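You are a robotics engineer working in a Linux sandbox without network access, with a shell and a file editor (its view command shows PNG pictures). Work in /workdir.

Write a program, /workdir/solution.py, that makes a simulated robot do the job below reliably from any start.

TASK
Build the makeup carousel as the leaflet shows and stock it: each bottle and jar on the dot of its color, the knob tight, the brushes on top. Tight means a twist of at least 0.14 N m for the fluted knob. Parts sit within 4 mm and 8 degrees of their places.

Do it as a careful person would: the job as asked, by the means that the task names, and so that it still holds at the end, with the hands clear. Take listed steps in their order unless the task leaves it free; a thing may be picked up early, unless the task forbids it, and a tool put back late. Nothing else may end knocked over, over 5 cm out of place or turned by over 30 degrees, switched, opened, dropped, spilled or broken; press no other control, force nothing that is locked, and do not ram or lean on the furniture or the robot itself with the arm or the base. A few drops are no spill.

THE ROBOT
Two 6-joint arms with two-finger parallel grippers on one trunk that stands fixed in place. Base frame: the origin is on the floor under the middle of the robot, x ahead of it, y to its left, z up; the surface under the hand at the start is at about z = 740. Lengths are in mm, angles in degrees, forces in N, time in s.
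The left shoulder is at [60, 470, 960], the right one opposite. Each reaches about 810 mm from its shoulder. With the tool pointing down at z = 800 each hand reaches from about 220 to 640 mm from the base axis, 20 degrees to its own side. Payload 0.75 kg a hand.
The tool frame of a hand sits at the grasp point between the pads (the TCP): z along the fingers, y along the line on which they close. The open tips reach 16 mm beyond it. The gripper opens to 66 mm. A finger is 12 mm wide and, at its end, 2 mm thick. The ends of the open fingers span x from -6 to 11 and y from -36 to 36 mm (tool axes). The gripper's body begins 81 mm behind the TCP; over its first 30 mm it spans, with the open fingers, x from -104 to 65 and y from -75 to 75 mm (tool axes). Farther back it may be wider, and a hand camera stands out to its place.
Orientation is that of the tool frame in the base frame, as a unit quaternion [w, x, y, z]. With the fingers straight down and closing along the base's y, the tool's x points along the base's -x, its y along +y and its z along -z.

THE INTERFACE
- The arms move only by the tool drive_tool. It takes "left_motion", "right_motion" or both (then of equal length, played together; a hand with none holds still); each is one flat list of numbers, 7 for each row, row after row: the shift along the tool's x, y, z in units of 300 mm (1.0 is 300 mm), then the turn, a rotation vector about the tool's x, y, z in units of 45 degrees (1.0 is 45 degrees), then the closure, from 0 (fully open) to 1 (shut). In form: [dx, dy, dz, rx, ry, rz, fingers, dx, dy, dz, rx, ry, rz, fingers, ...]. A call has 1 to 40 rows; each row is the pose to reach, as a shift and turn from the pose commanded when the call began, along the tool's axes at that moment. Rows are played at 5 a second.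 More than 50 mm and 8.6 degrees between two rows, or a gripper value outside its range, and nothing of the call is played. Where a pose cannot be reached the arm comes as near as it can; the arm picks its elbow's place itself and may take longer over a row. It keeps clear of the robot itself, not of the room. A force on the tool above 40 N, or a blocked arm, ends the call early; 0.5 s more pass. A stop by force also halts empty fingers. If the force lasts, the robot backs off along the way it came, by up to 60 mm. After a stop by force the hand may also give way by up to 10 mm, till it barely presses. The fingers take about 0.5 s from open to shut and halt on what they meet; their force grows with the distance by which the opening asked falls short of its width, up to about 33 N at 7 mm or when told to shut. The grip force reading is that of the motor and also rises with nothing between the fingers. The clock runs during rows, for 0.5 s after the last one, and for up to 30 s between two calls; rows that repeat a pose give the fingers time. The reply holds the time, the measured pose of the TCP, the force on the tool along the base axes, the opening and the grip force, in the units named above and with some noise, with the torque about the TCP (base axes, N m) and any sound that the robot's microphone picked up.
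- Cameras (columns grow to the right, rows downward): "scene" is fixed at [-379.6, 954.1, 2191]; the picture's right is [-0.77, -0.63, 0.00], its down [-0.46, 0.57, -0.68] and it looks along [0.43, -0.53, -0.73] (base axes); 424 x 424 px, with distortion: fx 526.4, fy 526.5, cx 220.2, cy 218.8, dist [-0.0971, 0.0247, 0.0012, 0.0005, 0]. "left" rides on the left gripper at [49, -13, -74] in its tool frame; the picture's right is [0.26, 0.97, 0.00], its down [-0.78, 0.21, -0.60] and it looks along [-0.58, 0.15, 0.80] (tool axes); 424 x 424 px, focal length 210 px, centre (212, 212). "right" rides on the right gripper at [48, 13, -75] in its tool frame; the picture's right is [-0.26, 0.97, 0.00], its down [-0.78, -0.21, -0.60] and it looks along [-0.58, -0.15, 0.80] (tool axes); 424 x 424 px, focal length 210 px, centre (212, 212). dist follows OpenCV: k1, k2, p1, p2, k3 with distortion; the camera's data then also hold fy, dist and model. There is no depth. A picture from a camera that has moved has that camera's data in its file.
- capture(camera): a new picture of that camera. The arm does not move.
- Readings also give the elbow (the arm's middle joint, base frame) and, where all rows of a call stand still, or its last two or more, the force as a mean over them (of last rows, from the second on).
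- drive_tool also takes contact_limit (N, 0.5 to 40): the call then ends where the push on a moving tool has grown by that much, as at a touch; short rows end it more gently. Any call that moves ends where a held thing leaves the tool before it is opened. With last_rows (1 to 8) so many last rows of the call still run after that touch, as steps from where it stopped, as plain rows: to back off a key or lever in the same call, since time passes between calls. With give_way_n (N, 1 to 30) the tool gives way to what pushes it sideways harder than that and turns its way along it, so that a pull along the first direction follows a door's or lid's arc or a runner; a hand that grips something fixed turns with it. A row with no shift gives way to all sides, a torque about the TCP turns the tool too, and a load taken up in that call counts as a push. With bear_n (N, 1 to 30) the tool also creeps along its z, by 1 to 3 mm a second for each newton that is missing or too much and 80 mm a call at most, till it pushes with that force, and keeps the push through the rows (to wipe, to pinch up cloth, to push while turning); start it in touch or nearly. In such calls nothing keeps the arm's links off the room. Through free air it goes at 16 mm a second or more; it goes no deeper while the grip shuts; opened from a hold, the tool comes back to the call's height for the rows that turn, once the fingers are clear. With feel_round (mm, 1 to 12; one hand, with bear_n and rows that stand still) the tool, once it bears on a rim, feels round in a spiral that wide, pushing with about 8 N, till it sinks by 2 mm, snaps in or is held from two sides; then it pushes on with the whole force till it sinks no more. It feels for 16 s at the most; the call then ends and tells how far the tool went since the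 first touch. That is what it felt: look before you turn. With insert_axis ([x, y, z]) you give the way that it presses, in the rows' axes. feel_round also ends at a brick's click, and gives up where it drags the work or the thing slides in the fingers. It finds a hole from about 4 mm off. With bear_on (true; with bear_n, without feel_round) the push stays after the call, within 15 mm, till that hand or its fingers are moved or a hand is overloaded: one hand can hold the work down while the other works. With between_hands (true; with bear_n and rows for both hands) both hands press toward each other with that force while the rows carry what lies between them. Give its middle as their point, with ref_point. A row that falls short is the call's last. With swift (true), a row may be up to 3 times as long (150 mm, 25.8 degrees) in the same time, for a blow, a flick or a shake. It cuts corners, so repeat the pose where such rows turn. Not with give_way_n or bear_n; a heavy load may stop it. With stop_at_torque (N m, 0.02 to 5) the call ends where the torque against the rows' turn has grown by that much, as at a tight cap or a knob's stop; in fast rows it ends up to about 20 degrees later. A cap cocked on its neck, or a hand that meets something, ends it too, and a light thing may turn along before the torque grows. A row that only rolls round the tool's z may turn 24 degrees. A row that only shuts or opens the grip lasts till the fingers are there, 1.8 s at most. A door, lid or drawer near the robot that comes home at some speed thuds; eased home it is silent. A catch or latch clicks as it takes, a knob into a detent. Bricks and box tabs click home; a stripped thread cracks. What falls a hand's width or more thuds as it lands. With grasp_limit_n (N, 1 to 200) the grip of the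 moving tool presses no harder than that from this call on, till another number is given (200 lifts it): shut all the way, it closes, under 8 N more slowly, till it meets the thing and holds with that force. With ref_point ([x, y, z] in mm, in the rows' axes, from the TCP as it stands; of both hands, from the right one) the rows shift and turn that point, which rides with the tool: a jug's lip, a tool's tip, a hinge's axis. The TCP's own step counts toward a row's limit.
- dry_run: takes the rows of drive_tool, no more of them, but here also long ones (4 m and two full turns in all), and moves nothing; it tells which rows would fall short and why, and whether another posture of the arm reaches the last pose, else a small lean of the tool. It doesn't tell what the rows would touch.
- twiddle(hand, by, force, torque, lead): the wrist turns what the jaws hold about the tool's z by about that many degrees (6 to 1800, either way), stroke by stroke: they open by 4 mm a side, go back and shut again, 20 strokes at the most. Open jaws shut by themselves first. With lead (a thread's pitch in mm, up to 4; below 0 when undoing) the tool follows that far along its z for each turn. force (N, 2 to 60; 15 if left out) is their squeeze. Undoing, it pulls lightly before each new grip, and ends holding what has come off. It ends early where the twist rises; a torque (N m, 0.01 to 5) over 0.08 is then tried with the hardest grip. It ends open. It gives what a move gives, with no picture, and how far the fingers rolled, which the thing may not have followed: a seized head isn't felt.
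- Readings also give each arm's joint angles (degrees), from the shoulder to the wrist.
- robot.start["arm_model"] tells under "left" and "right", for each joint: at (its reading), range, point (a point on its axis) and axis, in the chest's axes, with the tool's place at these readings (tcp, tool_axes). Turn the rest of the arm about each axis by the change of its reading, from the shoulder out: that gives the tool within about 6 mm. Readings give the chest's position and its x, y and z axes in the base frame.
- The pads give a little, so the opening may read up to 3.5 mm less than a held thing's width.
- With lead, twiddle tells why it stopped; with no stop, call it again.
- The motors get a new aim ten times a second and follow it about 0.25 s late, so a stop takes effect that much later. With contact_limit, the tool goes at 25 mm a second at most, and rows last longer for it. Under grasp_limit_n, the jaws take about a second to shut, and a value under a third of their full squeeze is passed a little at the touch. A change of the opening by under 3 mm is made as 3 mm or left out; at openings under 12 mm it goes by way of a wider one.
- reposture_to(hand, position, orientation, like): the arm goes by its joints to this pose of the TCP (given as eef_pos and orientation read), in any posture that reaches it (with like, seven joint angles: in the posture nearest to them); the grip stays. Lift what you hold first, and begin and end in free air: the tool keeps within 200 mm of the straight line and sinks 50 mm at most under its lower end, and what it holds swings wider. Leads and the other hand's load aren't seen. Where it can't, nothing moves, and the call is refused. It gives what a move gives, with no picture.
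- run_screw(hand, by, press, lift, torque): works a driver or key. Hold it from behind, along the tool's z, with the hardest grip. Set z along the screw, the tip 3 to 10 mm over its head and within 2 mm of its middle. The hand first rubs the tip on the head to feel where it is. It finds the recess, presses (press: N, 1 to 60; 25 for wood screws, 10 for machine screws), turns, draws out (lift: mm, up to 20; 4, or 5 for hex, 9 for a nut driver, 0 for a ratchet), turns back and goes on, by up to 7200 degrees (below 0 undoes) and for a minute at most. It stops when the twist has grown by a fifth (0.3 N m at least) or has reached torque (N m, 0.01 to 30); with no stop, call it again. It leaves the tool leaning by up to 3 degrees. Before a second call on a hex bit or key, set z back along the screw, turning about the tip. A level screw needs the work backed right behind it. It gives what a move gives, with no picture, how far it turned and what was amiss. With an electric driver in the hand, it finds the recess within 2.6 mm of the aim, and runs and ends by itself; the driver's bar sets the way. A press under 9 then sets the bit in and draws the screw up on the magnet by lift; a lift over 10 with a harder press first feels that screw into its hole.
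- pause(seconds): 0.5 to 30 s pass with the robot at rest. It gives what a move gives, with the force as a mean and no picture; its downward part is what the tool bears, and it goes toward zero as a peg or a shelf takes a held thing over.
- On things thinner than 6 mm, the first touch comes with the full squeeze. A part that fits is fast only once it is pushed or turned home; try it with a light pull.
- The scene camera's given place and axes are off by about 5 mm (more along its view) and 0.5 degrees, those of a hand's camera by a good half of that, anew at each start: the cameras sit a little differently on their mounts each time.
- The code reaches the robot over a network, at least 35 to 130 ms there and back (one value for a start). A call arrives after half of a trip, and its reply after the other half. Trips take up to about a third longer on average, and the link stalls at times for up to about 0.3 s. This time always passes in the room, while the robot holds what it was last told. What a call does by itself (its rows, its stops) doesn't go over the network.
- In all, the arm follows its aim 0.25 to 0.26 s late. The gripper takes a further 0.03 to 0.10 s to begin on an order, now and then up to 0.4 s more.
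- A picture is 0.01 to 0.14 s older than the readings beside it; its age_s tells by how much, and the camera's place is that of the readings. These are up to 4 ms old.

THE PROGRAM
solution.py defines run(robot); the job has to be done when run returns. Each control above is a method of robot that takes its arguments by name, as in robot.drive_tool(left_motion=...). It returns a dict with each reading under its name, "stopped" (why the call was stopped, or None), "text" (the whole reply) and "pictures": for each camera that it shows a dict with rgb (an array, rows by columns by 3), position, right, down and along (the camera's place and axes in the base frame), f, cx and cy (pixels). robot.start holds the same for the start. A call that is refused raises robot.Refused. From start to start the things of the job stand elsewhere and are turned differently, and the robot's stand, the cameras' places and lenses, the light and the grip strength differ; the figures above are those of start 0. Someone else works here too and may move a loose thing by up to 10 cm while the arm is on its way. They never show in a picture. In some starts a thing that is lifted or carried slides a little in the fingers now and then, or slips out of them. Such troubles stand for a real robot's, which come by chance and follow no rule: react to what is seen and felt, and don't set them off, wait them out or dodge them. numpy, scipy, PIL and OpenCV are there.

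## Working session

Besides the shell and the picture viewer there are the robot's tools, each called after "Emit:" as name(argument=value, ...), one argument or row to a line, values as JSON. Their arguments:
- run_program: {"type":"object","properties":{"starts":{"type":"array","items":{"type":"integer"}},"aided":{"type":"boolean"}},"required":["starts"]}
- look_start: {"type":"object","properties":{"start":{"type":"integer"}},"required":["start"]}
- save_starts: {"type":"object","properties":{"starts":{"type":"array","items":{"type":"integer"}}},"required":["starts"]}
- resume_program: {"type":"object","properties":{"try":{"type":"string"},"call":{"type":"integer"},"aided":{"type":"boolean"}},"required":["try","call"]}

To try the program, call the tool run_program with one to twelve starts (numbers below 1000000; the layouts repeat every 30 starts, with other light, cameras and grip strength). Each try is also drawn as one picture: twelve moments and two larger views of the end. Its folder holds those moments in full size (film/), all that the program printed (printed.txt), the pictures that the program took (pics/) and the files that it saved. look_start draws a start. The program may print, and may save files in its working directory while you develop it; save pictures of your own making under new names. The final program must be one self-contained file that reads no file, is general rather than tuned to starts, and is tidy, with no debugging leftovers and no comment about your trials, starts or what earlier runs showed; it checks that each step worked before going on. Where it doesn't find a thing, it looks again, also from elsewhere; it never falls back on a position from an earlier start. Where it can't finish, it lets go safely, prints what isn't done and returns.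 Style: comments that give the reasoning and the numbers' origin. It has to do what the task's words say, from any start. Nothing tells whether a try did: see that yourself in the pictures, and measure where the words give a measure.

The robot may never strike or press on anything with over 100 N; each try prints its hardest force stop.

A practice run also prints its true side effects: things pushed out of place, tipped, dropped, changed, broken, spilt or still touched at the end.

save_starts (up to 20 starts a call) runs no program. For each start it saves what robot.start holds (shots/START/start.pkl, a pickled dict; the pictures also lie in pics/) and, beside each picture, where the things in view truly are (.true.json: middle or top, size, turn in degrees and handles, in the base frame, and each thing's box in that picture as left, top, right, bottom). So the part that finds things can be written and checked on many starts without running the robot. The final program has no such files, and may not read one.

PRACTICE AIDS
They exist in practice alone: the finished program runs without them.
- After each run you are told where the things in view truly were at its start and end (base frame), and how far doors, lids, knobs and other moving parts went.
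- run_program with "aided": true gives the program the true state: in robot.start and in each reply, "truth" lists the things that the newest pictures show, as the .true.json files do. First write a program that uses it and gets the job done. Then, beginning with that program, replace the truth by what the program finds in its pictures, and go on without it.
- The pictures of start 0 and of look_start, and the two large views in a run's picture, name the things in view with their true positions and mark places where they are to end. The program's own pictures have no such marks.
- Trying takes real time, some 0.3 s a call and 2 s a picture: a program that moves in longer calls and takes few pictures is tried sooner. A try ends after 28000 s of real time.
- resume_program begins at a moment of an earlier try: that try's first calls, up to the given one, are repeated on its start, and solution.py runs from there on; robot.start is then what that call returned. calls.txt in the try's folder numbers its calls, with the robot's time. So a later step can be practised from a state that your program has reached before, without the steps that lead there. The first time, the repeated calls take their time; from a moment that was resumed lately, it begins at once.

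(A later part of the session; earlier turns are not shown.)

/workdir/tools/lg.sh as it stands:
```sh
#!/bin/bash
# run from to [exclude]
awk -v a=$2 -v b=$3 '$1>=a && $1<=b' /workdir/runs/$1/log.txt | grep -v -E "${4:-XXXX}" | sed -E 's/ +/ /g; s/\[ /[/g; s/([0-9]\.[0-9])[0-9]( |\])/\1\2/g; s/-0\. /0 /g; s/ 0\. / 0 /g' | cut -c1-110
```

Emit:
run_program(
  starts=[31,36,38,43,46,49,50,52,57,58],
  aided=true,
)

```text
start 31: the program ran to its end; ended at 2127 s after 1194 calls; force stops 0; side effects: none; picture: runs/042_start31/film.png
truly, at the start (base frame, mm): carousel foot middle [383.0, 127.0, 766.0], turned -95.0 degrees; glide ring middle [528.0, 137.0, 746.0], turned 107.0 degrees; big turntable middle [410.0, 494.0, 759.0], turned 88.0 degrees; nail lacquer middle [311.0, -6.0, 777.0], turned 97.0 degrees; nail lacquer middle [276.0, -253.0, 777.0], turned -105.0 degrees; balm jar middle [237.0, 240.0, 760.0], turned -63.0 degrees; balm jar middle [304.0, -84.0, 760.0], turned -146.0 degrees; foundation bottle middle [212.0, -78.0, 781.0], turned 70.0 degrees; foundation bottle middle [205.0, -319.0, 781.0], turned -30.0 degrees; perfume bottle middle [325.0, -192.0, 779.0], turned 133.0 degrees; grooved column middle [509.0, 251.0, 801.0], turned 171.0 degrees; divider middle [460.0, -234.0, 794.0], turned -25.0 degrees; divider middle [449.0, -259.0, 794.0], turned 155.0 degrees; divider middle [437.0, -284.0, 794.0], turned -25.0 degrees; divider middle [425.0, -310.0, 794.0], turned 155.0 degrees; top deck middle [563.0, -79.0, 750.0], turned 139.0 degrees
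truly, at the end (base frame, mm): big turntable middle [363.0, -23.0, 785.0], turned 161.0 degrees; nail lacquer middle [352.0, 57.0, 808.0], turned 163.0 degrees; nail lacquer middle [307.0, 35.0, 808.0], turned -163.0 degrees; balm jar middle [284.0, -34.0, 791.0], turned 75.0 degrees; balm jar middle [306.0, -80.0, 791.0], turned -42.0 degrees; foundation bottle middle [374.0, -103.0, 812.0], turned -109.0 degrees; perfume bottle middle [433.0, 12.0, 810.0], turned 160.0 degrees; divider middle [343.0, -81.0, 821.0], turned -109.0 degrees; divider middle [305.0, -3.0, 821.0], turned 161.0 degrees; divider middle [383.0, 34.0, 821.0], turned 72.0 degrees; top deck middle [364.0, -23.0, 883.0], turned 159.0 degrees; kabuki brush middle [320.0, -43.0, 914.0], turned 32.0 degrees; kabuki brush middle [384.0, -67.0, 914.0], turned 105.0 degrees; kabuki brush middle [409.0, -4.0, 914.0], turned -127.0 degrees; kabuki brush middle [344.0, 22.0, 914.0], turned 73.0 degrees; fluted knob middle [363.0, -23.0, 897.0], turned -156.0 degrees
237 Try 2 with the brush: does not stand.
285 Try 1 with the red lacquer: the red lacquer slipped out of the fingers.
1194 The carousel is built and stocked.

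start 36: the program ran to its end; ended at 2161 s after 1240 calls; force stops 0; side effects: none; picture: runs/042_start36/film.png
truly, at the start (base frame, mm): carousel foot middle [423.0, 30.0, 766.0], turned -89.0 degrees; glide ring middle [266.0, -159.0, 746.0], turned 179.0 degrees; big turntable middle [443.0, 306.0, 759.0], turned -11.0 degrees; nail lacquer middle [306.0, -89.0, 777.0], turned 42.0 degrees; nail lacquer middle [250.0, -335.0, 777.0], turned -92.0 degrees; balm jar middle [387.0, -95.0, 760.0], turned 121.0 degrees; balm jar middle [273.0, -235.0, 760.0], turned -82.0 degrees; foundation bottle middle [631.0, -398.0, 781.0], turned -142.0 degrees; foundation bottle middle [355.0, -163.0, 781.0], turned 117.0 degrees; perfume bottle middle [426.0, -272.0, 779.0], turned -102.0 degrees; grooved column middle [238.0, 76.0, 801.0], turned -88.0 degrees; divider middle [523.0, -309.0, 794.0], turned 7.0 degrees; divider middle [526.0, -337.0, 794.0], turned -173.0 degrees; divider middle [530.0, -364.0, 794.0], turned 7.0 degrees; divider middle [534.0, -392.0, 794.0], turned -173.0 degrees; top deck middle [549.0, -161.0, 750.0], turned 160.0 degrees
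truly, at the end (base frame, mm): big turntable middle [310.0, -7.0, 785.0], turned 64.0 degrees; balm jar middle [308.0, 75.0, 791.0], turned 77.0 degrees; balm jar middle [260.0, 57.0, 791.0], turned -164.0 degrees; foundation bottle middle [228.0, -8.0, 812.0], turned -114.0 degrees; foundation bottle middle [245.0, -55.0, 812.0], turned 155.0 degrees; perfume bottle middle [336.0, -79.0, 810.0], turned 64.0 degrees; divider middle [365.0, -34.0, 821.0], turned -26.0 degrees; divider middle [254.0, 20.0, 821.0], turned 154.0 degrees; divider middle [337.0, 48.0, 821.0], turned 64.0 degrees; divider middle [282.0, -63.0, 821.0], turned -116.0 degrees; top deck middle [310.0, -7.0, 883.0], turned -120.0 degrees; kabuki brush middle [323.0, -53.0, 914.0], turned -102.0 degrees; kabuki brush middle [297.0, 41.0, 914.0], turned -113.0 degrees; kabuki brush middle [357.0, 6.0, 914.0], turned 31.0 degrees; kabuki brush middle [263.0, -19.0, 914.0], turned -34.0 degrees; fluted knob middle [310.0, -7.0, 897.0], turned 16.0 degrees
229 Try 1 with the column: the column slipped out of the fingers.
661 Try 1 with the divider: the divider slipped out of the fingers.
1240 The carousel is built and stocked.

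start 38: the program ran to its end; ended at 2265 s after 1284 calls; force stops 0; side effects: none; picture: runs/042_start38/film.png
truly, at the start (base frame, mm): carousel foot middle [607.0, 108.0, 766.0], turned 81.0 degrees; glide ring middle [368.0, -98.0, 746.0], turned 149.0 degrees; big turntable middle [581.0, 392.0, 759.0], turned -97.0 degrees; nail lacquer middle [448.0, 5.0, 777.0], turned -80.0 degrees; nail lacquer middle [550.0, -39.0, 777.0], turned -48.0 degrees; balm jar middle [494.0, -407.0, 760.0], turned 72.0 degrees; balm jar middle [344.0, -257.0, 760.0], turned -110.0 degrees; foundation bottle middle [481.0, -174.0, 781.0], turned -111.0 degrees; foundation bottle middle [474.0, -272.0, 781.0], turned -130.0 degrees; perfume bottle middle [401.0, -187.0, 779.0], turned -10.0 degrees; grooved column middle [376.0, 153.0, 801.0], turned 164.0 degrees; divider middle [636.0, -326.0, 794.0], turned 4.0 degrees; divider middle [638.0, -354.0, 794.0], turned -176.0 degrees; divider middle [640.0, -382.0, 794.0], turned 4.0 degrees; divider middle [642.0, -410.0, 794.0], turned -176.0 degrees; top deck middle [670.0, -194.0, 750.0], turned -103.0 degrees
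truly, at the end (base frame, mm): big turntable middle [369.0, -40.0, 785.0], turned -22.0 degrees; balm jar middle [450.0, -34.0, 791.0], turned -165.0 degrees; balm jar middle [430.0, 13.0, 791.0], turned -162.0 degrees; foundation bottle middle [363.0, 41.0, 812.0], turned -112.0 degrees; foundation bottle middle [316.0, 22.0, 812.0], turned -112.0 degrees; perfume bottle middle [298.0, -71.0, 810.0], turned -22.0 degrees; divider middle [392.0, 16.0, 821.0], turned 68.0 degrees; divider middle [313.0, -16.0, 821.0], turned 158.0 degrees; divider middle [345.0, -96.0, 821.0], turned -112.0 degrees; top deck middle [369.0, -40.0, 883.0], turned -28.0 degrees; kabuki brush middle [323.0, -53.0, 914.0], turned 56.0 degrees; kabuki brush middle [355.0, 7.0, 914.0], turned -146.0 degrees; kabuki brush middle [416.0, -25.0, 914.0], turned 99.0 degrees; kabuki brush middle [383.0, -86.0, 914.0], turned 156.0 degrees; fluted knob middle [369.0, -40.0, 897.0], turned -10.0 degrees
265 Try 1 with the brush: the brush slipped out of the fingers.
746 Try 1 with the divider: the divider slipped out of the fingers.
1284 The carousel is built and stocked.

start 43: the program ran to its end; ended at 3780 s after 1948 calls; force stops 0; side effects: car brush on the floor; picture: runs/042_start43/film.png
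truly, at the start (base frame, mm): carousel foot middle [449.0, 133.0, 766.0], turned -83.0 degrees; glide ring middle [334.0, -60.0, 746.0], turned 169.0 degrees; big turntable middle [446.0, 420.0, 759.0], turned -70.0 degrees; nail lacquer middle [250.0, 78.0, 777.0], turned -159.0 degrees; nail lacquer middle [270.0, -253.0, 777.0], turned -65.0 degrees; balm jar middle [633.0, 98.0, 760.0], turned -68.0 degrees; balm jar middle [379.0, -140.0, 760.0], turned -100.0 degrees; foundation bottle middle [398.0, -311.0, 781.0], turned -172.0 degrees; foundation bottle middle [309.0, 65.0, 781.0], turned 124.0 degrees; perfume bottle middle [401.0, -205.0, 779.0], turned -60.0 degrees; grooved column middle [254.0, 271.0, 801.0], turned -81.0 degrees; divider middle [572.0, -234.0, 794.0], turned -18.0 degrees; divider middle [564.0, -261.0, 794.0], turned 162.0 degrees; divider middle [555.0, -288.0, 794.0], turned -18.0 degrees; divider middle [546.0, -314.0, 794.0], turned 162.0 degrees; top deck middle [537.0, -80.0, 750.0], turned -33.0 degrees
truly, at the end (base frame, mm): big turntable middle [344.0, -26.0, 785.0], turned 161.0 degrees; nail lacquer middle [334.0, 55.0, 808.0], turned 72.0 degrees; nail lacquer middle [288.0, 33.0, 808.0], turned -149.0 degrees; balm jar middle [264.0, -37.0, 791.0], turned -162.0 degrees; balm jar middle [286.0, -82.0, 791.0], turned 27.0 degrees; foundation bottle middle [355.0, -106.0, 812.0], turned -20.0 degrees; perfume bottle middle [413.0, 10.0, 810.0], turned 161.0 degrees; divider middle [364.0, 31.0, 821.0], turned 72.0 degrees; divider middle [285.0, -5.0, 821.0], turned 161.0 degrees; divider middle [323.0, -84.0, 821.0], turned -109.0 degrees; top deck middle [344.0, -26.0, 883.0], turned -115.0 degrees; kabuki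 brush middle [328.0, 20.0, 914.0], turned -115.0 degrees; kabuki brush middle [299.0, -42.0, 914.0], turned 78.0 degrees; kabuki brush middle [361.0, -71.0, 914.0], turned -19.0 degrees; kabuki brush middle [126.0, 675.0, 15.0], turned -26.0 degrees; fluted knob middle [344.0, -26.0, 897.0], turned 18.0 degrees
1947 Try 7 with the brush: the brush is not to be found.
1948 Giving up: the brush would not go into its place.
1948 Not done: the brush is not in its place

start 46: the program ran to its end; ended at 2611 s after 1483 calls; force stops 0; side effects: none; picture: runs/042_start46/film.png
truly, at the start (base frame, mm): carousel foot middle [495.0, 176.0, 766.0], turned -86.0 degrees; glide ring middle [385.0, -61.0, 746.0], turned -95.0 degrees; big turntable middle [450.0, 412.0, 759.0], turned -163.0 degrees; nail lacquer middle [386.0, -238.0, 777.0], turned 141.0 degrees; nail lacquer middle [381.0, -171.0, 777.0], turned -21.0 degrees; balm jar middle [327.0, 123.0, 760.0], turned -56.0 degrees; balm jar middle [463.0, -68.0, 760.0], turned 125.0 degrees; foundation bottle middle [263.0, 102.0, 781.0], turned 62.0 degrees; foundation bottle middle [446.0, -155.0, 781.0], turned 104.0 degrees; perfume bottle middle [385.0, -366.0, 779.0], turned -44.0 degrees; grooved column middle [353.0, 202.0, 801.0], turned 179.0 degrees; divider middle [534.0, -252.0, 794.0], turned -34.0 degrees; divider middle [519.0, -275.0, 794.0], turned 146.0 degrees; divider middle [503.0, -298.0, 794.0], turned -34.0 degrees; divider middle [488.0, -321.0, 794.0], turned 146.0 degrees; top deck middle [629.0, -20.0, 750.0], turned -130.0 degrees
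truly, at the end (base frame, mm): big turntable middle [313.0, 7.0, 785.0], turned 156.0 degrees; nail lacquer middle [310.0, 89.0, 808.0], turned 87.0 degrees; nail lacquer middle [262.0, 71.0, 808.0], turned -19.0 degrees; balm jar middle [232.0, 4.0, 791.0], turned -152.0 degrees; balm jar middle [250.0, -44.0, 791.0], turned 37.0 degrees; foundation bottle middle [316.0, -74.0, 812.0], turned -25.0 degrees; perfume bottle middle [385.0, 36.0, 810.0], turned -23.0 degrees; divider middle [338.0, 62.0, 821.0], turned 66.0 degrees; divider middle [287.0, -49.0, 821.0], turned -114.0 degrees; divider middle [256.0, 33.0, 821.0], turned 156.0 degrees; top deck middle [313.0, 8.0, 883.0], turned -26.0 degrees; kabuki brush middle [359.0, 25.0, 914.0], turned 92.0 degrees; kabuki brush middle [267.0, -7.0, 914.0], turned -120.0 degrees; kabuki brush middle [328.0, -38.0, 914.0], turned 32.0 degrees; kabuki brush middle [297.0, 55.0, 914.0], turned 79.0 degrees; fluted knob middle [313.0, 7.0, 897.0], turned 118.0 degrees
471 Try 1 with the knob: the fingers missed the knob.
1081 Try 1 with the knob: the knob sticks.
1483 The carousel is built and stocked.

start 49: the program ran to its end; ended at 2200 s after 1253 calls; force stops 0; side effects: none; picture: runs/042_start49/film.png
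truly, at the start (base frame, mm): carousel foot middle [538.0, 103.0, 766.0], turned -65.0 degrees; glide ring middle [318.0, -80.0, 746.0], turned -74.0 degrees; big turntable middle [516.0, 376.0, 759.0], turned -75.0 degrees; nail lacquer middle [335.0, -413.0, 777.0], turned 112.0 degrees; nail lacquer middle [397.0, -163.0, 777.0], turned -99.0 degrees; balm jar middle [359.0, 61.0, 760.0], turned 71.0 degrees; balm jar middle [302.0, -177.0, 760.0], turned -115.0 degrees; foundation bottle middle [355.0, -296.0, 781.0], turned -9.0 degrees; foundation bottle middle [383.0, 171.0, 781.0], turned 133.0 degrees; perfume bottle middle [499.0, -341.0, 779.0], turned -10.0 degrees; grooved column middle [311.0, 304.0, 801.0], turned 18.0 degrees; divider middle [634.0, -278.0, 794.0], turned -19.0 degrees; divider middle [625.0, -304.0, 794.0], turned 161.0 degrees; divider middle [616.0, -331.0, 794.0], turned -19.0 degrees; divider middle [607.0, -357.0, 794.0], turned 161.0 degrees; top deck middle [605.0, -116.0, 750.0], turned 86.0 degrees
truly, at the end (base frame, mm): big turntable middle [319.0, -15.0, 785.0], turned -23.0 degrees; balm jar middle [400.0, -10.0, 791.0], turned 8.0 degrees; balm jar middle [382.0, 38.0, 791.0], turned -144.0 degrees; foundation bottle middle [315.0, 67.0, 812.0], turned -23.0 degrees; foundation bottle middle [268.0, 47.0, 812.0], turned -113.0 degrees; perfume bottle middle [247.0, -45.0, 810.0], turned 158.0 degrees; divider middle [344.0, 42.0, 821.0], turned 68.0 degrees; divider middle [375.0, -39.0, 821.0], turned -23.0 degrees; divider middle [263.0, 9.0, 821.0], turned 157.0 degrees; top deck middle [319.0, -15.0, 883.0], turned 61.0 degrees; kabuki brush middle [305.0, 31.0, 914.0], turned -118.0 degrees; kabuki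 brush middle [272.0, -28.0, 914.0], turned 102.0 degrees; kabuki brush middle [333.0, -61.0, 914.0], turned -58.0 degrees; kabuki brush middle [366.0, -1.0, 914.0], turned 69.0 degrees; fluted knob middle [319.0, -15.0, 897.0], turned 107.0 degrees
174 Try 1 with the red lacquer: the red lacquer slipped out of the fingers.
786 Try 1 with the divider: the divider slipped out of the fingers.
1253 The carousel is built and stocked.

start 50: the program ran to its end; ended at 2140 s after 1257 calls; force stops 0; side effects: none; picture: runs/042_start50/film.png
truly, at the start (base frame, mm): carousel foot middle [499.0, 155.0, 766.0], turned -99.0 degrees; glide ring middle [308.0, 22.0, 746.0], turned 122.0 degrees; big turntable middle [512.0, 414.0, 759.0], turned -66.0 degrees; nail lacquer middle [471.0, -283.0, 777.0], turned 133.0 degrees; nail lacquer middle [417.0, -211.0, 777.0], turned -18.0 degrees; balm jar middle [657.0, 114.0, 760.0], turned 160.0 degrees; balm jar middle [338.0, -200.0, 760.0], turned 35.0 degrees; foundation bottle middle [317.0, -119.0, 781.0], turned 117.0 degrees; foundation bottle middle [403.0, -93.0, 781.0], turned -178.0 degrees; perfume bottle middle [379.0, -342.0, 779.0], turned 18.0 degrees; grooved column middle [323.0, 264.0, 801.0], turned -93.0 degrees; divider middle [565.0, -246.0, 794.0], turned 9.0 degrees; divider middle [570.0, -273.0, 794.0], turned -171.0 degrees; divider middle [574.0, -301.0, 794.0], turned 9.0 degrees; divider middle [579.0, -329.0, 794.0], turned -171.0 degrees; top deck middle [532.0, -77.0, 750.0], turned -60.0 degrees
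truly, at the end (base frame, mm): big turntable middle [335.0, -36.0, 785.0], turned -25.0 degrees; nail lacquer middle [337.0, -117.0, 808.0], turned 119.0 degrees; nail lacquer middle [385.0, -100.0, 808.0], turned -40.0 degrees; balm jar middle [416.0, -34.0, 791.0], turned 102.0 degrees; balm jar middle [399.0, 14.0, 791.0], turned -80.0 degrees; foundation bottle middle [333.0, 45.0, 812.0], turned 67.0 degrees; foundation bottle middle [285.0, 28.0, 812.0], turned 66.0 degrees; perfume bottle middle [262.0, -63.0, 810.0], turned -25.0 degrees; divider middle [361.0, 19.0, 821.0], turned 66.0 degrees; divider middle [308.0, -91.0, 821.0], turned -115.0 degrees; divider middle [279.0, -10.0, 821.0], turned 155.0 degrees; top deck middle [334.0, -36.0, 883.0], turned -29.0 degrees; kabuki brush middle [288.0, -49.0, 914.0], turned 170.0 degrees; kabuki brush middle [382.0, -23.0, 914.0], turned -11.0 degrees; kabuki brush middle [348.0, -83.0, 914.0], turned 112.0 degrees; kabuki brush middle [321.0, 11.0, 914.0], turned -31.0 degrees
244 Try 1 with the brown foundation: the brown foundation slipped out of the fingers.
845 Try 1 with the divider: the divider slipped out of the fingers.
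1257 The carousel is built and stocked.

start 52: the program ran to its end; ended at 3408 s after 1882 calls; force stops 0; side effects: none; picture: runs/042_start52/film.png
truly, at the start (base frame, mm): carousel foot middle [532.0, 119.0, 766.0], turned 31.0 degrees; glide ring middle [324.0, -86.0, 746.0], turned 32.0 degrees; big turntable middle [509.0, 449.0, 759.0], turned 6.0 degrees; nail lacquer middle [560.0, -59.0, 777.0], turned -51.0 degrees; nail lacquer middle [436.0, -73.0, 777.0], turned -97.0 degrees; balm jar middle [383.0, 106.0, 760.0], turned -140.0 degrees; balm jar middle [314.0, -367.0, 760.0], turned -2.0 degrees; foundation bottle middle [492.0, -122.0, 781.0], turned -57.0 degrees; foundation bottle middle [329.0, -210.0, 781.0], turned -87.0 degrees; perfume bottle middle [454.0, -318.0, 779.0], turned -91.0 degrees; grooved column middle [336.0, 189.0, 801.0], turned -72.0 degrees; divider middle [558.0, -281.0, 794.0], turned 19.0 degrees; divider middle [568.0, -308.0, 794.0], turned -161.0 degrees; divider middle [577.0, -334.0, 794.0], turned 19.0 degrees; divider middle [586.0, -361.0, 794.0], turned -161.0 degrees; top deck middle [679.0, -107.0, 750.0], turned 179.0 degrees
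truly, at the end (base frame, mm): big turntable middle [315.0, 11.0, 785.0], turned -104.0 degrees; nail lacquer middle [236.0, -7.0, 808.0], turned -59.0 degrees; nail lacquer middle [263.0, -51.0, 808.0], turned -133.0 degrees; balm jar middle [334.0, -68.0, 791.0], turned 39.0 degrees; balm jar middle [376.0, -41.0, 791.0], turned -170.0 degrees; foundation bottle middle [395.0, 30.0, 812.0], turned -104.0 degrees; foundation bottle middle [368.0, 73.0, 812.0], turned -104.0 degrees; perfume bottle middle [274.0, 77.0, 810.0], turned -104.0 degrees; grooved column middle [315.0, 11.0, 832.0], turned 165.0 degrees; divider middle [300.0, -48.0, 821.0], turned -104.0 degrees; divider middle [330.0, 71.0, 821.0], turned 76.0 degrees; divider middle [256.0, 26.0, 821.0], turned 167.0 degrees; top deck middle [315.0, 11.0, 883.0], turned -109.0 degrees; kabuki brush middle [336.0, -33.0, 914.0], turned -20.0 degrees; kabuki brush middle [294.0, 55.0, 914.0], turned -31.0 degrees; kabuki brush middle [359.0, 32.0, 914.0], turned -42.0 degrees
1881 Try 7 with the brush: the brush is not to be found.
1882 Giving up: the brush would not go into its place.
1882 Not done: the brush is not in its place

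start 57: the program ran to its end; ended at 5790 s after 2866 calls; force stops 0; side effects: none; picture: runs/042_start57/film.png
truly, at the start (base frame, mm): carousel foot middle [501.0, 115.0, 766.0], turned -176.0 degrees; glide ring middle [296.0, -70.0, 746.0], turned -72.0 degrees; big turntable middle [457.0, 419.0, 759.0], turned 69.0 degrees; nail lacquer middle [243.0, -187.0, 777.0], turned -167.0 degrees; nail lacquer middle [493.0, -444.0, 777.0], turned 109.0 degrees; balm jar middle [391.0, -18.0, 760.0], turned -68.0 degrees; balm jar middle [297.0, -367.0, 760.0], turned -67.0 degrees; foundation bottle middle [416.0, -324.0, 781.0], turned 152.0 degrees; foundation bottle middle [383.0, -156.0, 781.0], turned 57.0 degrees; perfume bottle middle [343.0, 66.0, 779.0], turned 13.0 degrees; grooved column middle [243.0, 230.0, 801.0], turned -76.0 degrees; divider middle [565.0, -261.0, 794.0], turned -15.0 degrees; divider middle [557.0, -288.0, 794.0], turned 165.0 degrees; divider middle [550.0, -315.0, 794.0], turned -15.0 degrees; divider middle [543.0, -342.0, 794.0], turned 165.0 degrees; top deck middle [585.0, -90.0, 750.0], turned 106.0 degrees
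truly, at the end (base frame, mm): big turntable middle [369.0, -43.0, 785.0], turned 155.0 degrees; nail lacquer middle [367.0, 38.0, 808.0], turned -117.0 degrees; nail lacquer middle [319.0, 21.0, 808.0], turned 105.0 degrees; balm jar middle [288.0, -45.0, 791.0], turned -142.0 degrees; balm jar middle [305.0, -93.0, 791.0], turned -76.0 degrees; foundation bottle middle [416.0, -324.0, 781.0], turned 152.0 degrees; foundation bottle middle [388.0, -433.0, 781.0], turned -1.0 degrees; perfume bottle middle [253.0, 138.0, 752.0], turned 48.0 degrees; grooved column middle [242.0, 231.0, 801.0], turned -79.0 degrees; divider middle [565.0, -261.0, 794.0], turned -15.0 degrees; divider middle [557.0, -288.0, 794.0], turned 165.0 degrees; divider middle [550.0, -320.0, 794.0], turned -15.0 degrees; divider middle [543.0, -342.0, 794.0], turned 165.0 degrees; top deck middle [585.0, -90.0, 750.0], turned 106.0 degrees; kabuki brush middle [214.0, 77.0, 754.0], turned 67.0 degrees; kabuki brush middle [263.0, 294.0, 775.0], turned -76.0 degrees
2864 Try 2 with the perfume: the brush would not go into its place.
2865 Giving up: the perfume would not go into its place.
2865 Not done: the deck is not in its place; the perfume is not in its place; the tan foundation is not in its

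start 58: the program ran to its end; ended at 2325 s after 1139 calls; force stops 0; side effects: none; picture: runs/042_start58/film.png
truly, at the start (base frame, mm): carousel foot middle [527.0, 46.0, 766.0], turned -93.0 degrees; glide ring middle [341.0, 24.0, 746.0], turned -70.0 degrees; big turntable middle [513.0, 398.0, 759.0], turned -33.0 degrees; nail lacquer middle [299.0, -474.0, 777.0], turned 58.0 degrees; nail lacquer middle [419.0, -138.0, 777.0], turned -141.0 degrees; balm jar middle [313.0, -84.0, 760.0], turned -69.0 degrees; balm jar middle [522.0, -494.0, 760.0], turned -174.0 degrees; foundation bottle middle [511.0, -163.0, 781.0], turned 4.0 degrees; foundation bottle middle [406.0, -72.0, 781.0], turned -125.0 degrees; perfume bottle middle [308.0, -331.0, 779.0], turned 135.0 degrees; grooved column middle [310.0, 207.0, 801.0], turned 115.0 degrees; divider middle [543.0, -322.0, 794.0], turned 4.0 degrees; divider middle [545.0, -350.0, 794.0], turned -176.0 degrees; divider middle [546.0, -378.0, 794.0], turned 4.0 degrees; divider middle [548.0, -406.0, 794.0], turned -176.0 degrees; top deck middle [680.0, -145.0, 750.0], turned 122.0 degrees
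truly, at the end (base frame, mm): carousel foot middle [527.0, 46.0, 766.0], turned -93.0 degrees; glide ring middle [341.0, 24.0, 746.0], turned -70.0 degrees; big turntable middle [513.0, 398.0, 759.0], turned -33.0 degrees; nail lacquer middle [384.0, -463.0, 777.0], turned -10.0 degrees; nail lacquer middle [419.0, -138.0, 777.0], turned -141.0 degrees; balm jar middle [323.0, -193.0, 760.0], turned 92.0 degrees; balm jar middle [522.0, -494.0, 760.0], turned -174.0 degrees; foundation bottle middle [511.0, -163.0, 781.0], turned 4.0 degrees; foundation bottle middle [397.0, -372.0, 781.0], turned -167.0 degrees; perfume bottle middle [308.0, -331.0, 779.0], turned 135.0 degrees; grooved column middle [310.0, 207.0, 801.0], turned 115.0 degrees; divider middle [543.0, -322.0, 794.0], turned 4.0 degrees; divider middle [545.0, -350.0, 794.0], turned -176.0 degrees; divider middle [546.0, -378.0, 794.0], turned 4.0 degrees; divider middle [548.0, -406.0, 794.0], turned -176.0 degrees; top deck middle [680.0, -145.0, 750.0], turned 122.0 degrees
1138 Try 2 with the foot: the brush would not go into its place.
1139 Giving up: the foot would not go into its place.
1139 Not done: the turntable is not in its place; the deck is not in its place; the perfume is not in its plac
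```

```bash
cd /workdir; for r in 31 36 38 43 46 49 50 52 57 58; do echo == $r; grep -E "TEST|RESULT|TRUTH|SAY|stow" runs/042_start$r/log.txt | awk '$1<600' | cut -c1-125 | sed -E 's/ +/ /g' | head -34; done | sed -E 's/Try ([0-9]) with the/T\1/; s/ slipped out of the fingers/ slip/' | grep -v "slip\.$" | cut -c1-110
```

```text
== 31
50 TEST knob 71 41
73 TRUTH [] MODEL [301. 70. 758.] 180
73 stow knob left 0.8 [361.31 288.67] 135
93 stow knob left 0.6 [370. 305.] 50
118 RESULT ok knob 2
119 TRUTH [] MODEL [371. 302. 758.] 0
119 TEST teal jar 76 42
144 TRUTH [([232.0, 172.0, 760.0], 89)] MODEL [228. 176. 760.] 90
144 stow teal jar left 4.8 [219.21 232.72] 90
162 stow teal jar left 3.0 [235. 245.] 50
189 RESULT ok teal jar 2
190 TRUTH [([240.0, 241.0, 760.0], 0)] MODEL [235. 246. 760.] 0
190 TEST brush 84 23
214 TRUTH [] MODEL [324. 337. 755.] 85
214 stow brush left 5.0 [295. 290.] 50
237 SAY T2 brush: does not stand.
243 TRUTH [] MODEL [447. 304. 755.] 85
243 stow brush left 2.4 [280. 335.] 60
267 RESULT ok brush 3
268 TRUTH [] MODEL [284. 334. 775.] 0
268 TEST red lacquer 62 11
295 TRUTH [([300.0, 69.0, 755.0], 90)] MODEL [299. 75. 755.] 90
295 stow red lacquer left 5.8 [220. 50.] 60
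321 RESULT ok red lacquer 2
322 TRUTH [([222.0, 45.0, 777.0], 0)] MODEL [221. 49. 777.] 0
322 stow yellow jar right 0.1 [ 325. -385.] 10
== 36
49 TEST knob 71 44
61 SAY T1 knob: the right arm cannot reach there.
77 TRUTH [] MODEL [ 357. -355. 758.] 0
79 RESULT ok knob 2
80 TRUTH [] MODEL [ 357. -354. 758.] 0
80 TEST yellow jar 92 34
104 TRUTH [([387.0, -95.0, 760.0], 0), ([301.0, -211.0, 760.0], 89)] MODEL [ 305. -212. 760.] 90
104 stow yellow jar right 0.6 [ 337.24 -280.82] 90
123 stow yellow jar right 3.6 [ 340. -460.] 50
129 SAY T2 yellow jar: the right arm was stopped.
137 TRUTH [([387.0, -95.0, 760.0], 0), ([321.0, -260.0, 760.0], 89)] MODEL [ 326. -261. 760.] 90
137 stow yellow jar right 6.6 [ 340. -460.] 50
162 RESULT ok yellow jar 3
163 TRUTH [([337.0, -459.0, 760.0], 0)] MODEL [ 341. -460. 760.] 0
163 TEST perfume 80 16
186 TRUTH [([436.0, -163.0, 752.0], 90)] MODEL [ 440. -164. 752.] 90
186 stow perfume right 4.8 [ 445. -520.] 60
212 RESULT ok perfume 2
213 TRUTH [([441.0, -519.0, 779.0], 0)] MODEL [ 446. -520. 780.] 0
213 TEST column 101 13
238 TRUTH [([254.0, 116.0, 762.0], 90)] MODEL [260. 117. 762.] 90
238 stow column left 0.6 [227.39 64.13] 90
256 stow column left 0.1 [280. 95.] 50
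282 RESULT ok column 2
283 TRUTH [([277.0, 94.0, 801.0], 0)] MODEL [281. 94. 801.] 0
283 stow red lacquer right 0.0 [ 325. -265.] 0
302 stow teal jar right 0.0 [ 415. -250.] 0
321 stow column left 0.0 [430. 515.] 0
== 38
49 TEST knob 76 35
76 TRUTH [] MODEL [407. -3. 758.] 180
76 stow knob right 0.2 [ 405.93 -372.52] 135
96 stow knob right 3.2 [ 400. -370.] 60
121 RESULT ok knob 2
122 TRUTH [] MODEL [ 403. -371. 758.] 0
122 TEST teal jar 74 34
148 TRUTH [([513.0, -440.0, 760.0], 89)] MODEL [ 520. -436. 760.] 90
148 stow teal jar right 0.1 [ 490. -430.] 50
175 RESULT ok teal jar 2
176 TRUTH [([487.0, -432.0, 760.0], 0)] MODEL [ 492. -430. 760.] 0
176 TEST perfume 76 23
200 TRUTH [([471.0, -239.0, 752.0], 90)] MODEL [ 475. -237. 752.] 90
200 stow brown foundation right 0.0 [ 565. -520.] 0
218 SAY T2 perfume: there was no way to move the perfume.
225 TRUTH [([471.0, -239.0, 752.0], 90)] MODEL [ 476. -236. 752.] 90
225 stow perfume right 1.6 [ 460. -280.] 60
249 RESULT ok perfume 3
250 TRUTH [([454.0, -283.0, 779.0], 0)] MODEL [ 459. -280. 780.] 0
250 TEST brush 71 20
275 TRUTH [] MODEL [364. 279. 755.] 85
275 stow brush left 1.0 [460. 230.] 60
300 RESULT ok brush 2
301 TRUTH [] MODEL [460. 230. 775.] 0
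301 stow purple lacquer right 0.7 [ 460. -535.] 28
321 stow red lacquer left 0.3 [505. 590.] 20
343 stow glide ring right 0.0 [ 550. -250.] 0
== 43
49 TEST knob 85 40
78 TRUTH [] MODEL [345. 203. 758.] 180
78 stow knob left 2.2 [296.43 187.43] 135
92 SAY T2 knob: the fingers missed the knob.
100 TRUTH [] MODEL [340. 201. 758.] 180
100 stow knob left 2.6 [296.43 187.43] 135
114 SAY T3 knob: the fingers missed the knob.
122 TRUTH [] MODEL [339. 195. 758.] 180
122 stow knob left 2.2 [296.43 187.43] 135
133 SAY T4 knob: the fingers missed the knob.
141 TRUTH [] MODEL [338. 197. 758.] 180
141 stow knob left 3.1 [296.43 187.43] 135
153 SAY T5 knob: the fingers missed the knob.
161 TRUTH [] MODEL [332. 202. 758.] 180
161 stow knob left 4.0 [296.43 187.43] 145
186 stow knob left 0.5 [280. 170.] 40
190 SAY T6 knob: the knob is not where it was.
197 TRUTH [] MODEL [312. 196. 758.] 180
197 stow knob left 2.0 [296.43 187.43] 135
218 stow knob left 0.5 [280. 170.] 40
225 SAY T7 knob: the knob is not where it was.
226 RESULT failed knob the knob would not go into its place
227 TRUTH [] MODEL [311. 201. 754.] 90
227 TEST yellow jar 98 39
254 TRUTH [([466.0, -180.0, 760.0], 180)] MODEL [ 465. -178. 760.] 180
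254 stow yellow jar right 2.7 [ 462.72 -434.81] 135
259 SAY T2 yellow jar: the yellow jar is not where it was.
267 TRUTH [([452.0, -239.0, 760.0], 180)] MODEL [ 451. -236. 760.] 180
267 stow perfume right 0.0 [ 340. -415.] 0
285 SAY T3 yellow jar: there was no way to move the yellow jar.
293 TRUTH [([452.0, -239.0, 760.0], 180)] MODEL [ 452. -237. 760.] 180
293 stow yellow jar right 0.5 [ 412.71 -205.44] 135
== 46
49 TEST knob 71 44
75 TRUTH [] MODEL [270. 53. 758.] 0
80 RESULT ok knob 2
81 TRUTH [] MODEL [265. 58. 758.] 0
81 TEST teal jar 66 36
109 TRUTH [([343.0, 136.0, 760.0], 0)] MODEL [342. 134. 760.] 0
112 RESULT ok teal jar 2
113 TRUTH [([343.0, 136.0, 760.0], 0)] MODEL [341. 134. 760.] 0
113 TEST brush 79 15
135 TRUTH [] MODEL [288. 117. 755.] 85
135 stow tan foundation left 0.1 [265. -55.] 10
151 SAY T2 brush: there was no way to move the brush.
158 TRUTH [] MODEL [295. 121. 755.] 85
158 stow brush left 3.5 [279.86 173.01] 90
177 stow brush left 5.2 [250. 155.] 50
204 SAY T3 brush: does not stand.
210 TRUTH [] MODEL [227. 264. 755.] 85
210 stow brush left 4.2 [221.49 179.93] 105
230 stow brush left 0.0 [221.49 179.93] 105
246 stow brush left 4.0 [400. 50.] 60
269 SAY T4 brush: does not stand.
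275 TRUTH [] MODEL [496. -1. 755.] 85
275 stow brush left 1.6 [ 265. -175.] 40
301 RESULT ok brush 5
302 TRUTH [] MODEL [ 265. -170. 775.] 0
302 TEST perfume 82 24
324 TRUTH [([402.0, -454.0, 752.0], 90)] MODEL [ 396. -454. 752.] 90
324 stow perfume right 1.1 [ 370. -415.] 50
351 TRUTH [([401.0, -456.0, 752.0], 90)] MODEL [ 395. -457. 752.] 90
== 49
50 TEST knob 59 44
63 SAY T1 knob: the right arm cannot reach there.
81 TRUTH [] MODEL [432. -71. 758.] 0
83 RESULT ok knob 2
84 TRUTH [] MODEL [431. -71. 758.] 0
84 TEST teal jar 71 30
111 TRUTH [([380.0, 52.0, 760.0], 0)] MODEL [381. 50. 760.] 0
114 RESULT ok teal jar 2
115 TRUTH [([380.0, 52.0, 760.0], 0)] MODEL [381. 50. 760.] 0
115 TEST brown foundation 87 23
137 TRUTH [([441.0, 165.0, 754.0], 90)] MODEL [442. 164. 754.] 90
137 stow brown foundation left 1.5 [415. 200.] 50
159 RESULT ok brown foundation 2
160 TRUTH [([414.0, 201.0, 781.0], 0)] MODEL [415. 199. 782.] 0
160 TEST red lacquer 72 23
238 TRUTH [([262.0, -410.0, 755.0], 90)] MODEL [ 264. -411. 755.] 90
238 stow red lacquer right 0.0 [ 347.13 -451.31] 120
257 stow red lacquer right 1.7 [ 355. -430.] 50
281 RESULT ok red lacquer 2
282 TRUTH [([352.0, -427.0, 777.0], 0)] MODEL [ 354. -429. 777.] 0
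282 stow teal jar left 0.0 [550. 575.] 0
304 stow glide ring right 0.0 [ 460. -475.] 0
326 stow knob right 0.0 [ 490. -220.] 0
== 50
50 TEST knob 94 41
77 TRUTH [] MODEL [289. 99. 758.] 180
77 stow knob left 0.5 [310.58 128.42] 135
98 stow knob left 2.1 [325. 140.] 50
126 RESULT ok knob 2
127 TRUTH [] MODEL [326. 141. 758.] 0
127 TEST yellow jar 56 36
154 TRUTH [([317.0, -170.0, 760.0], 0)] MODEL [ 321. -171. 760.] 0
156 RESULT ok yellow jar 2
157 TRUTH [([317.0, -170.0, 760.0], 0)] MODEL [ 320. -171. 760.] 0
157 TEST brush 88 18
183 TRUTH [] MODEL [308. 616. 755.] 85
183 stow brush left 0.0 [357.7 604.96] 105
202 stow brush left 0.1 [370. 620.] 40
227 RESULT ok brush 2
228 TRUTH [] MODEL [369. 619. 775.] 0
228 TEST brown foundation 51 13
253 TRUTH [([317.0, -119.0, 781.0], 0), ([407.0, 1.0, 754.0], 90)] MODEL [410. 2. 754.] 90
253 stow brown foundation left 0.4 [385. -55.] 50
280 RESULT ok brown foundation 2
281 TRUTH [([317.0, -119.0, 781.0], 0), ([381.0, -56.0, 781.0], 0)] MODEL [385. -56. 782.] 0
281 stow yellow jar right 0.0 [ 310. -265.] 0
297 stow tan foundation right 0.0 [ 460. -430.] 0
314 stow brown foundation right 0.0 [ 565. -445.] 0
335 stow glide ring left 0.0 [490. 635.] 0
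== 52
49 TEST knob 69 31
59 SAY T1 knob: the left arm cannot reach there.
73 TRUTH [] MODEL [310. 36. 758.] 0
75 RESULT ok knob 2
76 TRUTH [] MODEL [310. 36. 758.] 0
76 TEST yellow jar 78 36
102 TRUTH [([302.0, -336.0, 760.0], 0)] MODEL [ 299. -337. 760.] 0
104 RESULT ok yellow jar 2
105 TRUTH [([302.0, -336.0, 760.0], 0)] MODEL [ 299. -337. 760.] 0
105 TEST red lacquer 74 23
128 TRUTH [([575.0, -117.0, 755.0], 90), ([436.0, -73.0, 777.0], 0)] MODEL [ 573. -118. 755.] 90
128 stow red lacquer right 2.9 [ 430. -205.] 60
152 RESULT ok red lacquer 2
153 TRUTH [([433.0, -205.0, 777.0], 0), ([436.0, -73.0, 777.0], 0)] MODEL [ 431. -206. 777.] 0
153 TEST brush 69 15
227 SAY T2 brush: the brush is not to be found.
283 SAY T3 brush: the brush is not to be found.
339 SAY T4 brush: the brush is not to be found.
395 SAY T5 brush: the brush is not to be found.
451 SAY T6 brush: the brush is not to be found.
507 SAY T7 brush: the brush is not to be found.
508 RESULT failed brush the brush would not go into its place
509 TRUTH [] MODEL [288. 314. 775.] 0
509 stow teal jar left 0.1 [325. 530.] 10
530 stow glide ring right 0.1 [ 385. -430.] 10
549 stow knob left 0.0 [490. 260.] 0
== 57
49 TEST knob 106 43
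73 TRUTH [] MODEL [250. 198. 758.] 180
73 stow knob left 3.8 [374.01 215.12] 145
94 stow knob left 0.3 [370. 230.] 50
120 RESULT ok knob 2
121 TRUTH [] MODEL [373. 229. 758.] 0
121 TEST teal jar 101 43
145 TRUTH [([300.0, 25.0, 760.0], 180)] MODEL [291. 29. 760.] 180
145 stow teal jar left 2.7 [333.25 571.78] 135
156 SAY T2 teal jar: the left arm was stopped.
164 TRUTH [([300.0, 25.0, 760.0], 180)] MODEL [291. 28. 760.] 180
164 stow teal jar left 2.2 [316.75 608.22] 145
183 stow teal jar left 1.0 [310. 605.] 50
208 RESULT ok teal jar 3
209 TRUTH [([325.0, 597.0, 760.0], 0)] MODEL [310. 602. 760.] 0
209 TEST red lacquer 73 14
234 TRUTH [([303.0, -210.0, 755.0], 90)] MODEL [ 297. -206. 755.] 90
234 stow red lacquer right 2.5 [ 265. -205.] 50
259 RESULT ok red lacquer 2
260 TRUTH [([272.0, -208.0, 777.0], 0)] MODEL [ 266. -205. 777.] 0
260 TEST perfume 90 16
343 TRUTH [([253.0, 138.0, 752.0], 90)] MODEL [243. 140. 752.] 90
343 stow brush left 0.1 [355. 20.] 0
345 SAY T1 brush: the brush is not where it was.
401 SAY T2 brush: the brush is not to be found.
458 SAY T3 brush: the brush is not to be found.
515 SAY T4 brush: the brush is not to be found.
572 SAY T5 brush: the brush is not to be found.
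== 58
49 TEST knob 108 30
74 TRUTH [] MODEL [ 419. -263. 758.] 180
74 stow knob right 3.8 [ 424.25 -281.02] 135
95 stow knob right 0.3 [ 415. -265.] 50
120 RESULT ok knob 2
121 TRUTH [] MODEL [ 414. -265. 758.] 0
121 TEST teal jar 104 33
143 TRUTH [([289.0, -54.0, 760.0], 89)] MODEL [292. -51. 760.] 90
143 stow teal jar right 4.3 [ 325. -190.] 50
167 RESULT ok teal jar 2
168 TRUTH [([323.0, -193.0, 760.0], 0)] MODEL [ 325. -190. 760.] 0
168 TEST brush 65 25
245 SAY T2 brush: the brush is not to be found.
303 SAY T3 brush: the brush is not to be found.
361 SAY T4 brush: the brush is not to be found.
419 SAY T5 brush: the brush is not to be found.
477 SAY T6 brush: the brush is not to be found.
535 SAY T7 brush: the brush is not to be found.
536 RESULT failed brush the brush would not go into its place
537 TRUTH [] MODEL [309. 136. 775.] 0
537 TEST red lacquer 96 18
559 TRUTH [([375.0, -514.0, 755.0], 90)] MODEL [ 379. -510. 755.] 90
559 stow red lacquer right 0.8 [ 385. -460.] 50
585 RESULT ok red lacquer 2
586 TRUTH [([384.0, -463.0, 777.0], 0)] MODEL [ 387. -459. 777.] 0
586 stow brown foundation right 0.0 [ 400. -370.] 0
```

```bash
cd /workdir; tools/lg.sh 042_start43 78 226 "MARK" | head -60; echo; tools/lg.sh 042_start46 455 475 MARK;  tools/lg.sh 042_start46 1055 1100 MARK; for r in 31 36 38 43 46 49 50 52; do grep -E "SAY|TEST" runs/042_start$r/log.txt | awk -v r=$r '$1>330 {print r": "$0}' | grep -v "not to be found" | cut -c1-110; done
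```

```text
78 TRUTH [] MODEL [345. 203. 758.] 180
78 stow knob left 2.2 [296.4 187.4] 135
81 spot knob [1.5 1.0 0 -0.0] 0.5 0.74
83 spot knob [-0.5 0.2 -0.0 0.0] 0.5 0.7
91 grip 38.4 [-0.3 0.0 -2.2 0.4 -0.5 0.5]
92 SAY Try 2 with the knob: the fingers missed the knob.
99 spot knob [-0.1 2.2 0.0 0.1] 0.6 0.71
100 TRUTH [] MODEL [340. 201. 758.] 180
100 stow knob left 2.6 [296.4 187.4] 135
102 spot knob [0.2 0.7 0 0.1] 0.7 0.72
105 spot knob [-0.2 -1.4 0.0 4.6] 0.6 0.69
113 grip 38.8 [1.3 0.1 -0.8 0.2 -0.9 -0.2]
114 SAY Try 3 with the knob: the fingers missed the knob.
121 spot knob [1.5 -0.3 0 0 ] 0.7 0.71
122 TRUTH [] MODEL [339. 195. 758.] 180
122 stow knob left 2.2 [296.4 187.4] 135
124 spot knob [-0.8 1.4 0 -0.1] 0.7 0.73
127 spot knob [-0.6 -0.1 0.0 0.0] 0.6 0.69
132 grip 29.2 [-0.1 0.3 -0.0 -0.5 -0.5 0.0]
133 SAY Try 4 with the knob: the fingers missed the knob.
140 spot knob [0. -0.2 0 0 ] 0.7 0.71
141 TRUTH [] MODEL [338. 197. 758.] 180
141 stow knob left 3.1 [296.4 187.4] 135
143 spot knob [-2. 0.4 0 0.0] 0.6 0.72
146 spot knob [0.1 0.9 0.0 -0.0] 0.4 0.69
152 grip 20.8 [0.9 -0.9 -0.4 1.0 0.7 -0.4]
153 SAY Try 5 with the knob: the fingers missed the knob.
160 spot knob [3.6 6.3 0 0 ] 0.6 0.71
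161 TRUTH [] MODEL [332. 202. 758.] 180
161 stow knob left 4.0 [296.4 187.4] 145
163 spot knob [-3.5 -4.8 0.0 -0.0] 0.4 0.68
165 spot knob [-0.5 -2.2 0.0 0 ] 0.5 0.5
172 grip 30.4 [1.6 0.3 -0.3 -0.6 -0.3 -0.0]
176 held left [0.1 -0.2 0.0 0.2 1.0 1.2] 0.5 0.63
176 slid? [2.2 0.0 -7.4 -0.1 -6.6 -1.5] 0.6 0.59
178 held left [0.1 0.3 0.0 -0.0 0.3 -1.0] 0.5 0.58
178 slid? [5.3 -0.4 -5.5 -0.1 19.7 -0.3 ] 0.6 0.54
178 slid? [-15.5 -0.4 14.5 -0.5 32.7 -1.1] 0.5 0.66
180 lowered -2 [-5.1 -1.5 1.9 -0.0 -0.8 -0.1] [-3.9, 5.0, 18.0]
182 held left [-0.0 0.1 0 -0.1 0.1 -1.5] 0.6 0.59
182 slid? [-6.1 -0.9 19.0 -0.5 22.1 -1.6 ] 0.6 0.67
183 lowered -2 [-5.3 -0.9 0.5 0.3 -0.6 0.1] [-6.9, 8.0, 19.3]
186 stow knob left 0.5 [280. 170.] 40
190 spot knob [0 -3.7 3.4 0 ] 0.4 0.8
190 SAY Try 6 with the knob: the knob is not where it was.
196 spot knob [-0.3 -0.0 0 0 ] 0.9 0.71
197 TRUTH [] MODEL [312. 196. 758.] 180
197 stow knob left 2.0 [296.4 187.4] 135
200 spot knob [0.3 0.8 0 0.0] 0.7 0.73
203 spot knob [-0.3 -0.6 -0.0 -0.7] 0.7 0.69
209 grip 28.4 [0.4 -0.0 0.0 -1.1 -0.4 0.2]
213 held left [0.3 -0.2 -0.3 -0.0 1.3 -0.2] 0.9 0.49
215 lowered -2 [-1.9 -0.5 1.3 -0.5 -0.0 -0.2] [-1.9, 3.4, 11.9]
218 stow knob left 0.5 [280. 170.] 40
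222 spot knob [0.4 1.5 0.1 0 ] 0.7 0.79
225 spot knob [-0.0 0.2 -3.6 0 ] 0.5 0.52
225 SAY Try 7 with the knob: the knob is not where it was.
226 RESULT failed knob the knob would not go into its place

455 held left [0.0 0.4 0.4 -0.1 -0.1 -0.2] 0.9 0.29
457 lowered -2 [0.6 -0.4 0.0 -0.1 0.0 0.2] [3.2, -1.9, 11.9]
460 stow knob left 0.1 [280. 635.] 10
463 spot knob [0.8 -1.6 0 -0.0] 0.6 0.53
465 spot knob [-0.2 -0.6 -0.0 0 ] 0.6 0.55
470 grip 17.7 [1. -0.3 -0.3 -0.1 0.2 0.1]
471 SAY Try 1 with the knob: the fingers missed the knob.
1057 held left [0.2 -0.0 -0.2 -0.2 0.0 0 ] 0.8 0.36
1057 rocked [-0.6 0.4 0.5 -0.5 -0.2 0.0] 0.9 0.49
1057 lie [-0.0 -1.4 3.5 -0.8 1.1 -0.1 ] 0.6 [-1.3, 0.9, 7.7]
1058 lowered -2 [-0.2 -1.3 3.9 -0.5 0.3 0.2] [-1.1, 3.8, 4.7]
1060 held left [0.0 0.0 -0.2 -0.0 -0.0 0 ] 0.7 0.36
1060 spot deck [-0.1 0.2 0.2 0.0] 0.9 0.49
1061 lowered 0 [-0.6 -2.7 4.0 -0.6 0.2 -0.0] [4.0, -8.5, 9.5]
1062 lowered -2 [-0.8 -2.7 4.1 -0.7 0.4 0.4] [5.0, -8.9, 12.8]
1064 held left [0.1 0.0 -0.3 -0.1 -0.1 0 ] 0.8 0.36
1064 spot deck [0.1 0.0 0.1 0.0] 0.9 0.49
1065 lowered -1 [-0.1 -3.0 4.3 -0.5 0.1 1.4 ] [4.3, -8.5, 12.1]
1066 lowered -2 [-0.2 -2.8 4.3 -0.6 0.4 1.1] [0.7, -1.3, 8.9]
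1068 held left [0.1 0.1 -0.3 0.0 -0.0 0 ] 0.9 0.36
1068 spot deck [-0.2 0.0 0.2 -0.0] 0.9 0.49
1069 lowered -2 [0.3 -2.8 4.7 -0.7 0.2 -0.9] [4.7, -8.7, 12.0]
1071 held left [0.2 -0.1 -0.2 -0.0 -0.1 -0.0] 0.9 0.36
1071 spot deck [0.1 0.1 0.3 0.0] 0.9 0.49
1072 lowered -1 [0.0 -1.2 4.8 -0.4 0.2 2.4] [1.2, -4.0, 10.0]
1073 lowered -2 [-0.8 -1.8 5.1 -0.6 0.5 2.5] [-0.4, 0.1, 9.7]
1075 held left [0.0 0.0 -0.2 0.0 -0.2 0.0] 0.8 0.36
1075 spot deck [-0.3 -0.1 0.3 -0.1] 0.9 0.49
1076 lowered 0 [1.2 -3.3 5.2 -0.9 -0.0 -2.3] [0.2, 1.0, 7.7]
1077 lowered -2 [-0.1 -3.5 5.3 -0.9 0.2 -2.4] [3.5, -7.0, 13.5]
1079 held left [0.1 0.0 -0.2 -0.1 -0.2 0 ] 0.9 0.35
1079 spot deck [-0.1 0.0 0.3 -0.1] 0.9 0.5
1081 held left [0.1 -0.0 -0.2 0.0 0.0 -0.0] 0.9 0.35
1081 rocked [0.2 0.2 0.4 -0.4 -0.1 0.0] 0.9 0.49
1081 lie [1.1 -2.3 11.4 -0.3 0.2 0.2] 0.4 [-2.7, 5.4, -2.1]
1081 SAY Try 1 with the knob: the knob sticks.
1087 held left [0.0 -0.0 -0.1 0.0 -0.2 0 ] 0.9 0.35
1089 lowered -2 [1.0 -0.7 0.6 -0.1 -0.1 0.3 ] [1.1, -0.3, 9.1]
1098 spot knob [-0.6 -0.6 -0.0 -0.0] 0.8 0.46
1098 plan knob left 0.0 0
1100 spot knob [0.5 -0.4 0 0.0] 0.9 0.44
31: 1194 SAY The carousel is built and stocked.
36: 657 TEST drop divider 35
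36: 661 SAY Try 1 with the divider: the divider slipped out of the fingers.
36: 1240 SAY The carousel is built and stocked.
38: 742 TEST drop divider 17
38: 746 SAY Try 1 with the divider: the divider slipped out of the fingers.
38: 1284 SAY The carousel is built and stocked.
43: 341 TEST red lacquer 59 21
43: 356 SAY Try 1 with the red lacquer: the red lacquer slipped out of the fingers.
43: 368 TEST brush 62 17
43: 387 SAY Try 1 with the brush: the brush slipped out of the fingers.
43: 422 SAY Try 2 with the brush: does not stand.
43: 1051 SAY Try 1 with the column: the column is not where it was.
43: 1610 SAY Try 1 with the brush: the brush is not where it was.
43: 1948 SAY Giving up: the brush would not go into its place.
43: 1948 SAY Not done: the brush is not in its place
46: 340 SAY Try 2 with the perfume: the perfume slipped out of the fingers.
46: 471 SAY Try 1 with the knob: the fingers missed the knob.
46: 1081 SAY Try 1 with the knob: the knob sticks.
46: 1483 SAY The carousel is built and stocked.
49: 782 TEST drop divider 37
49: 786 SAY Try 1 with the divider: the divider slipped out of the fingers.
49: 1253 SAY The carousel is built and stocked.
50: 841 TEST drop divider 18
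50: 845 SAY Try 1 with the divider: the divider slipped out of the fingers.
50: 1257 SAY The carousel is built and stocked.
52: 881 SAY Try 1 with the column: the column is not where it was.
52: 1171 SAY Try 1 with the deck: the deck sticks.
52: 1544 SAY Try 1 with the brush: the brush is not where it was.
52: 1882 SAY Giving up: the brush would not go into its place.
52: 1882 SAY Not done: the brush is not in its place
```

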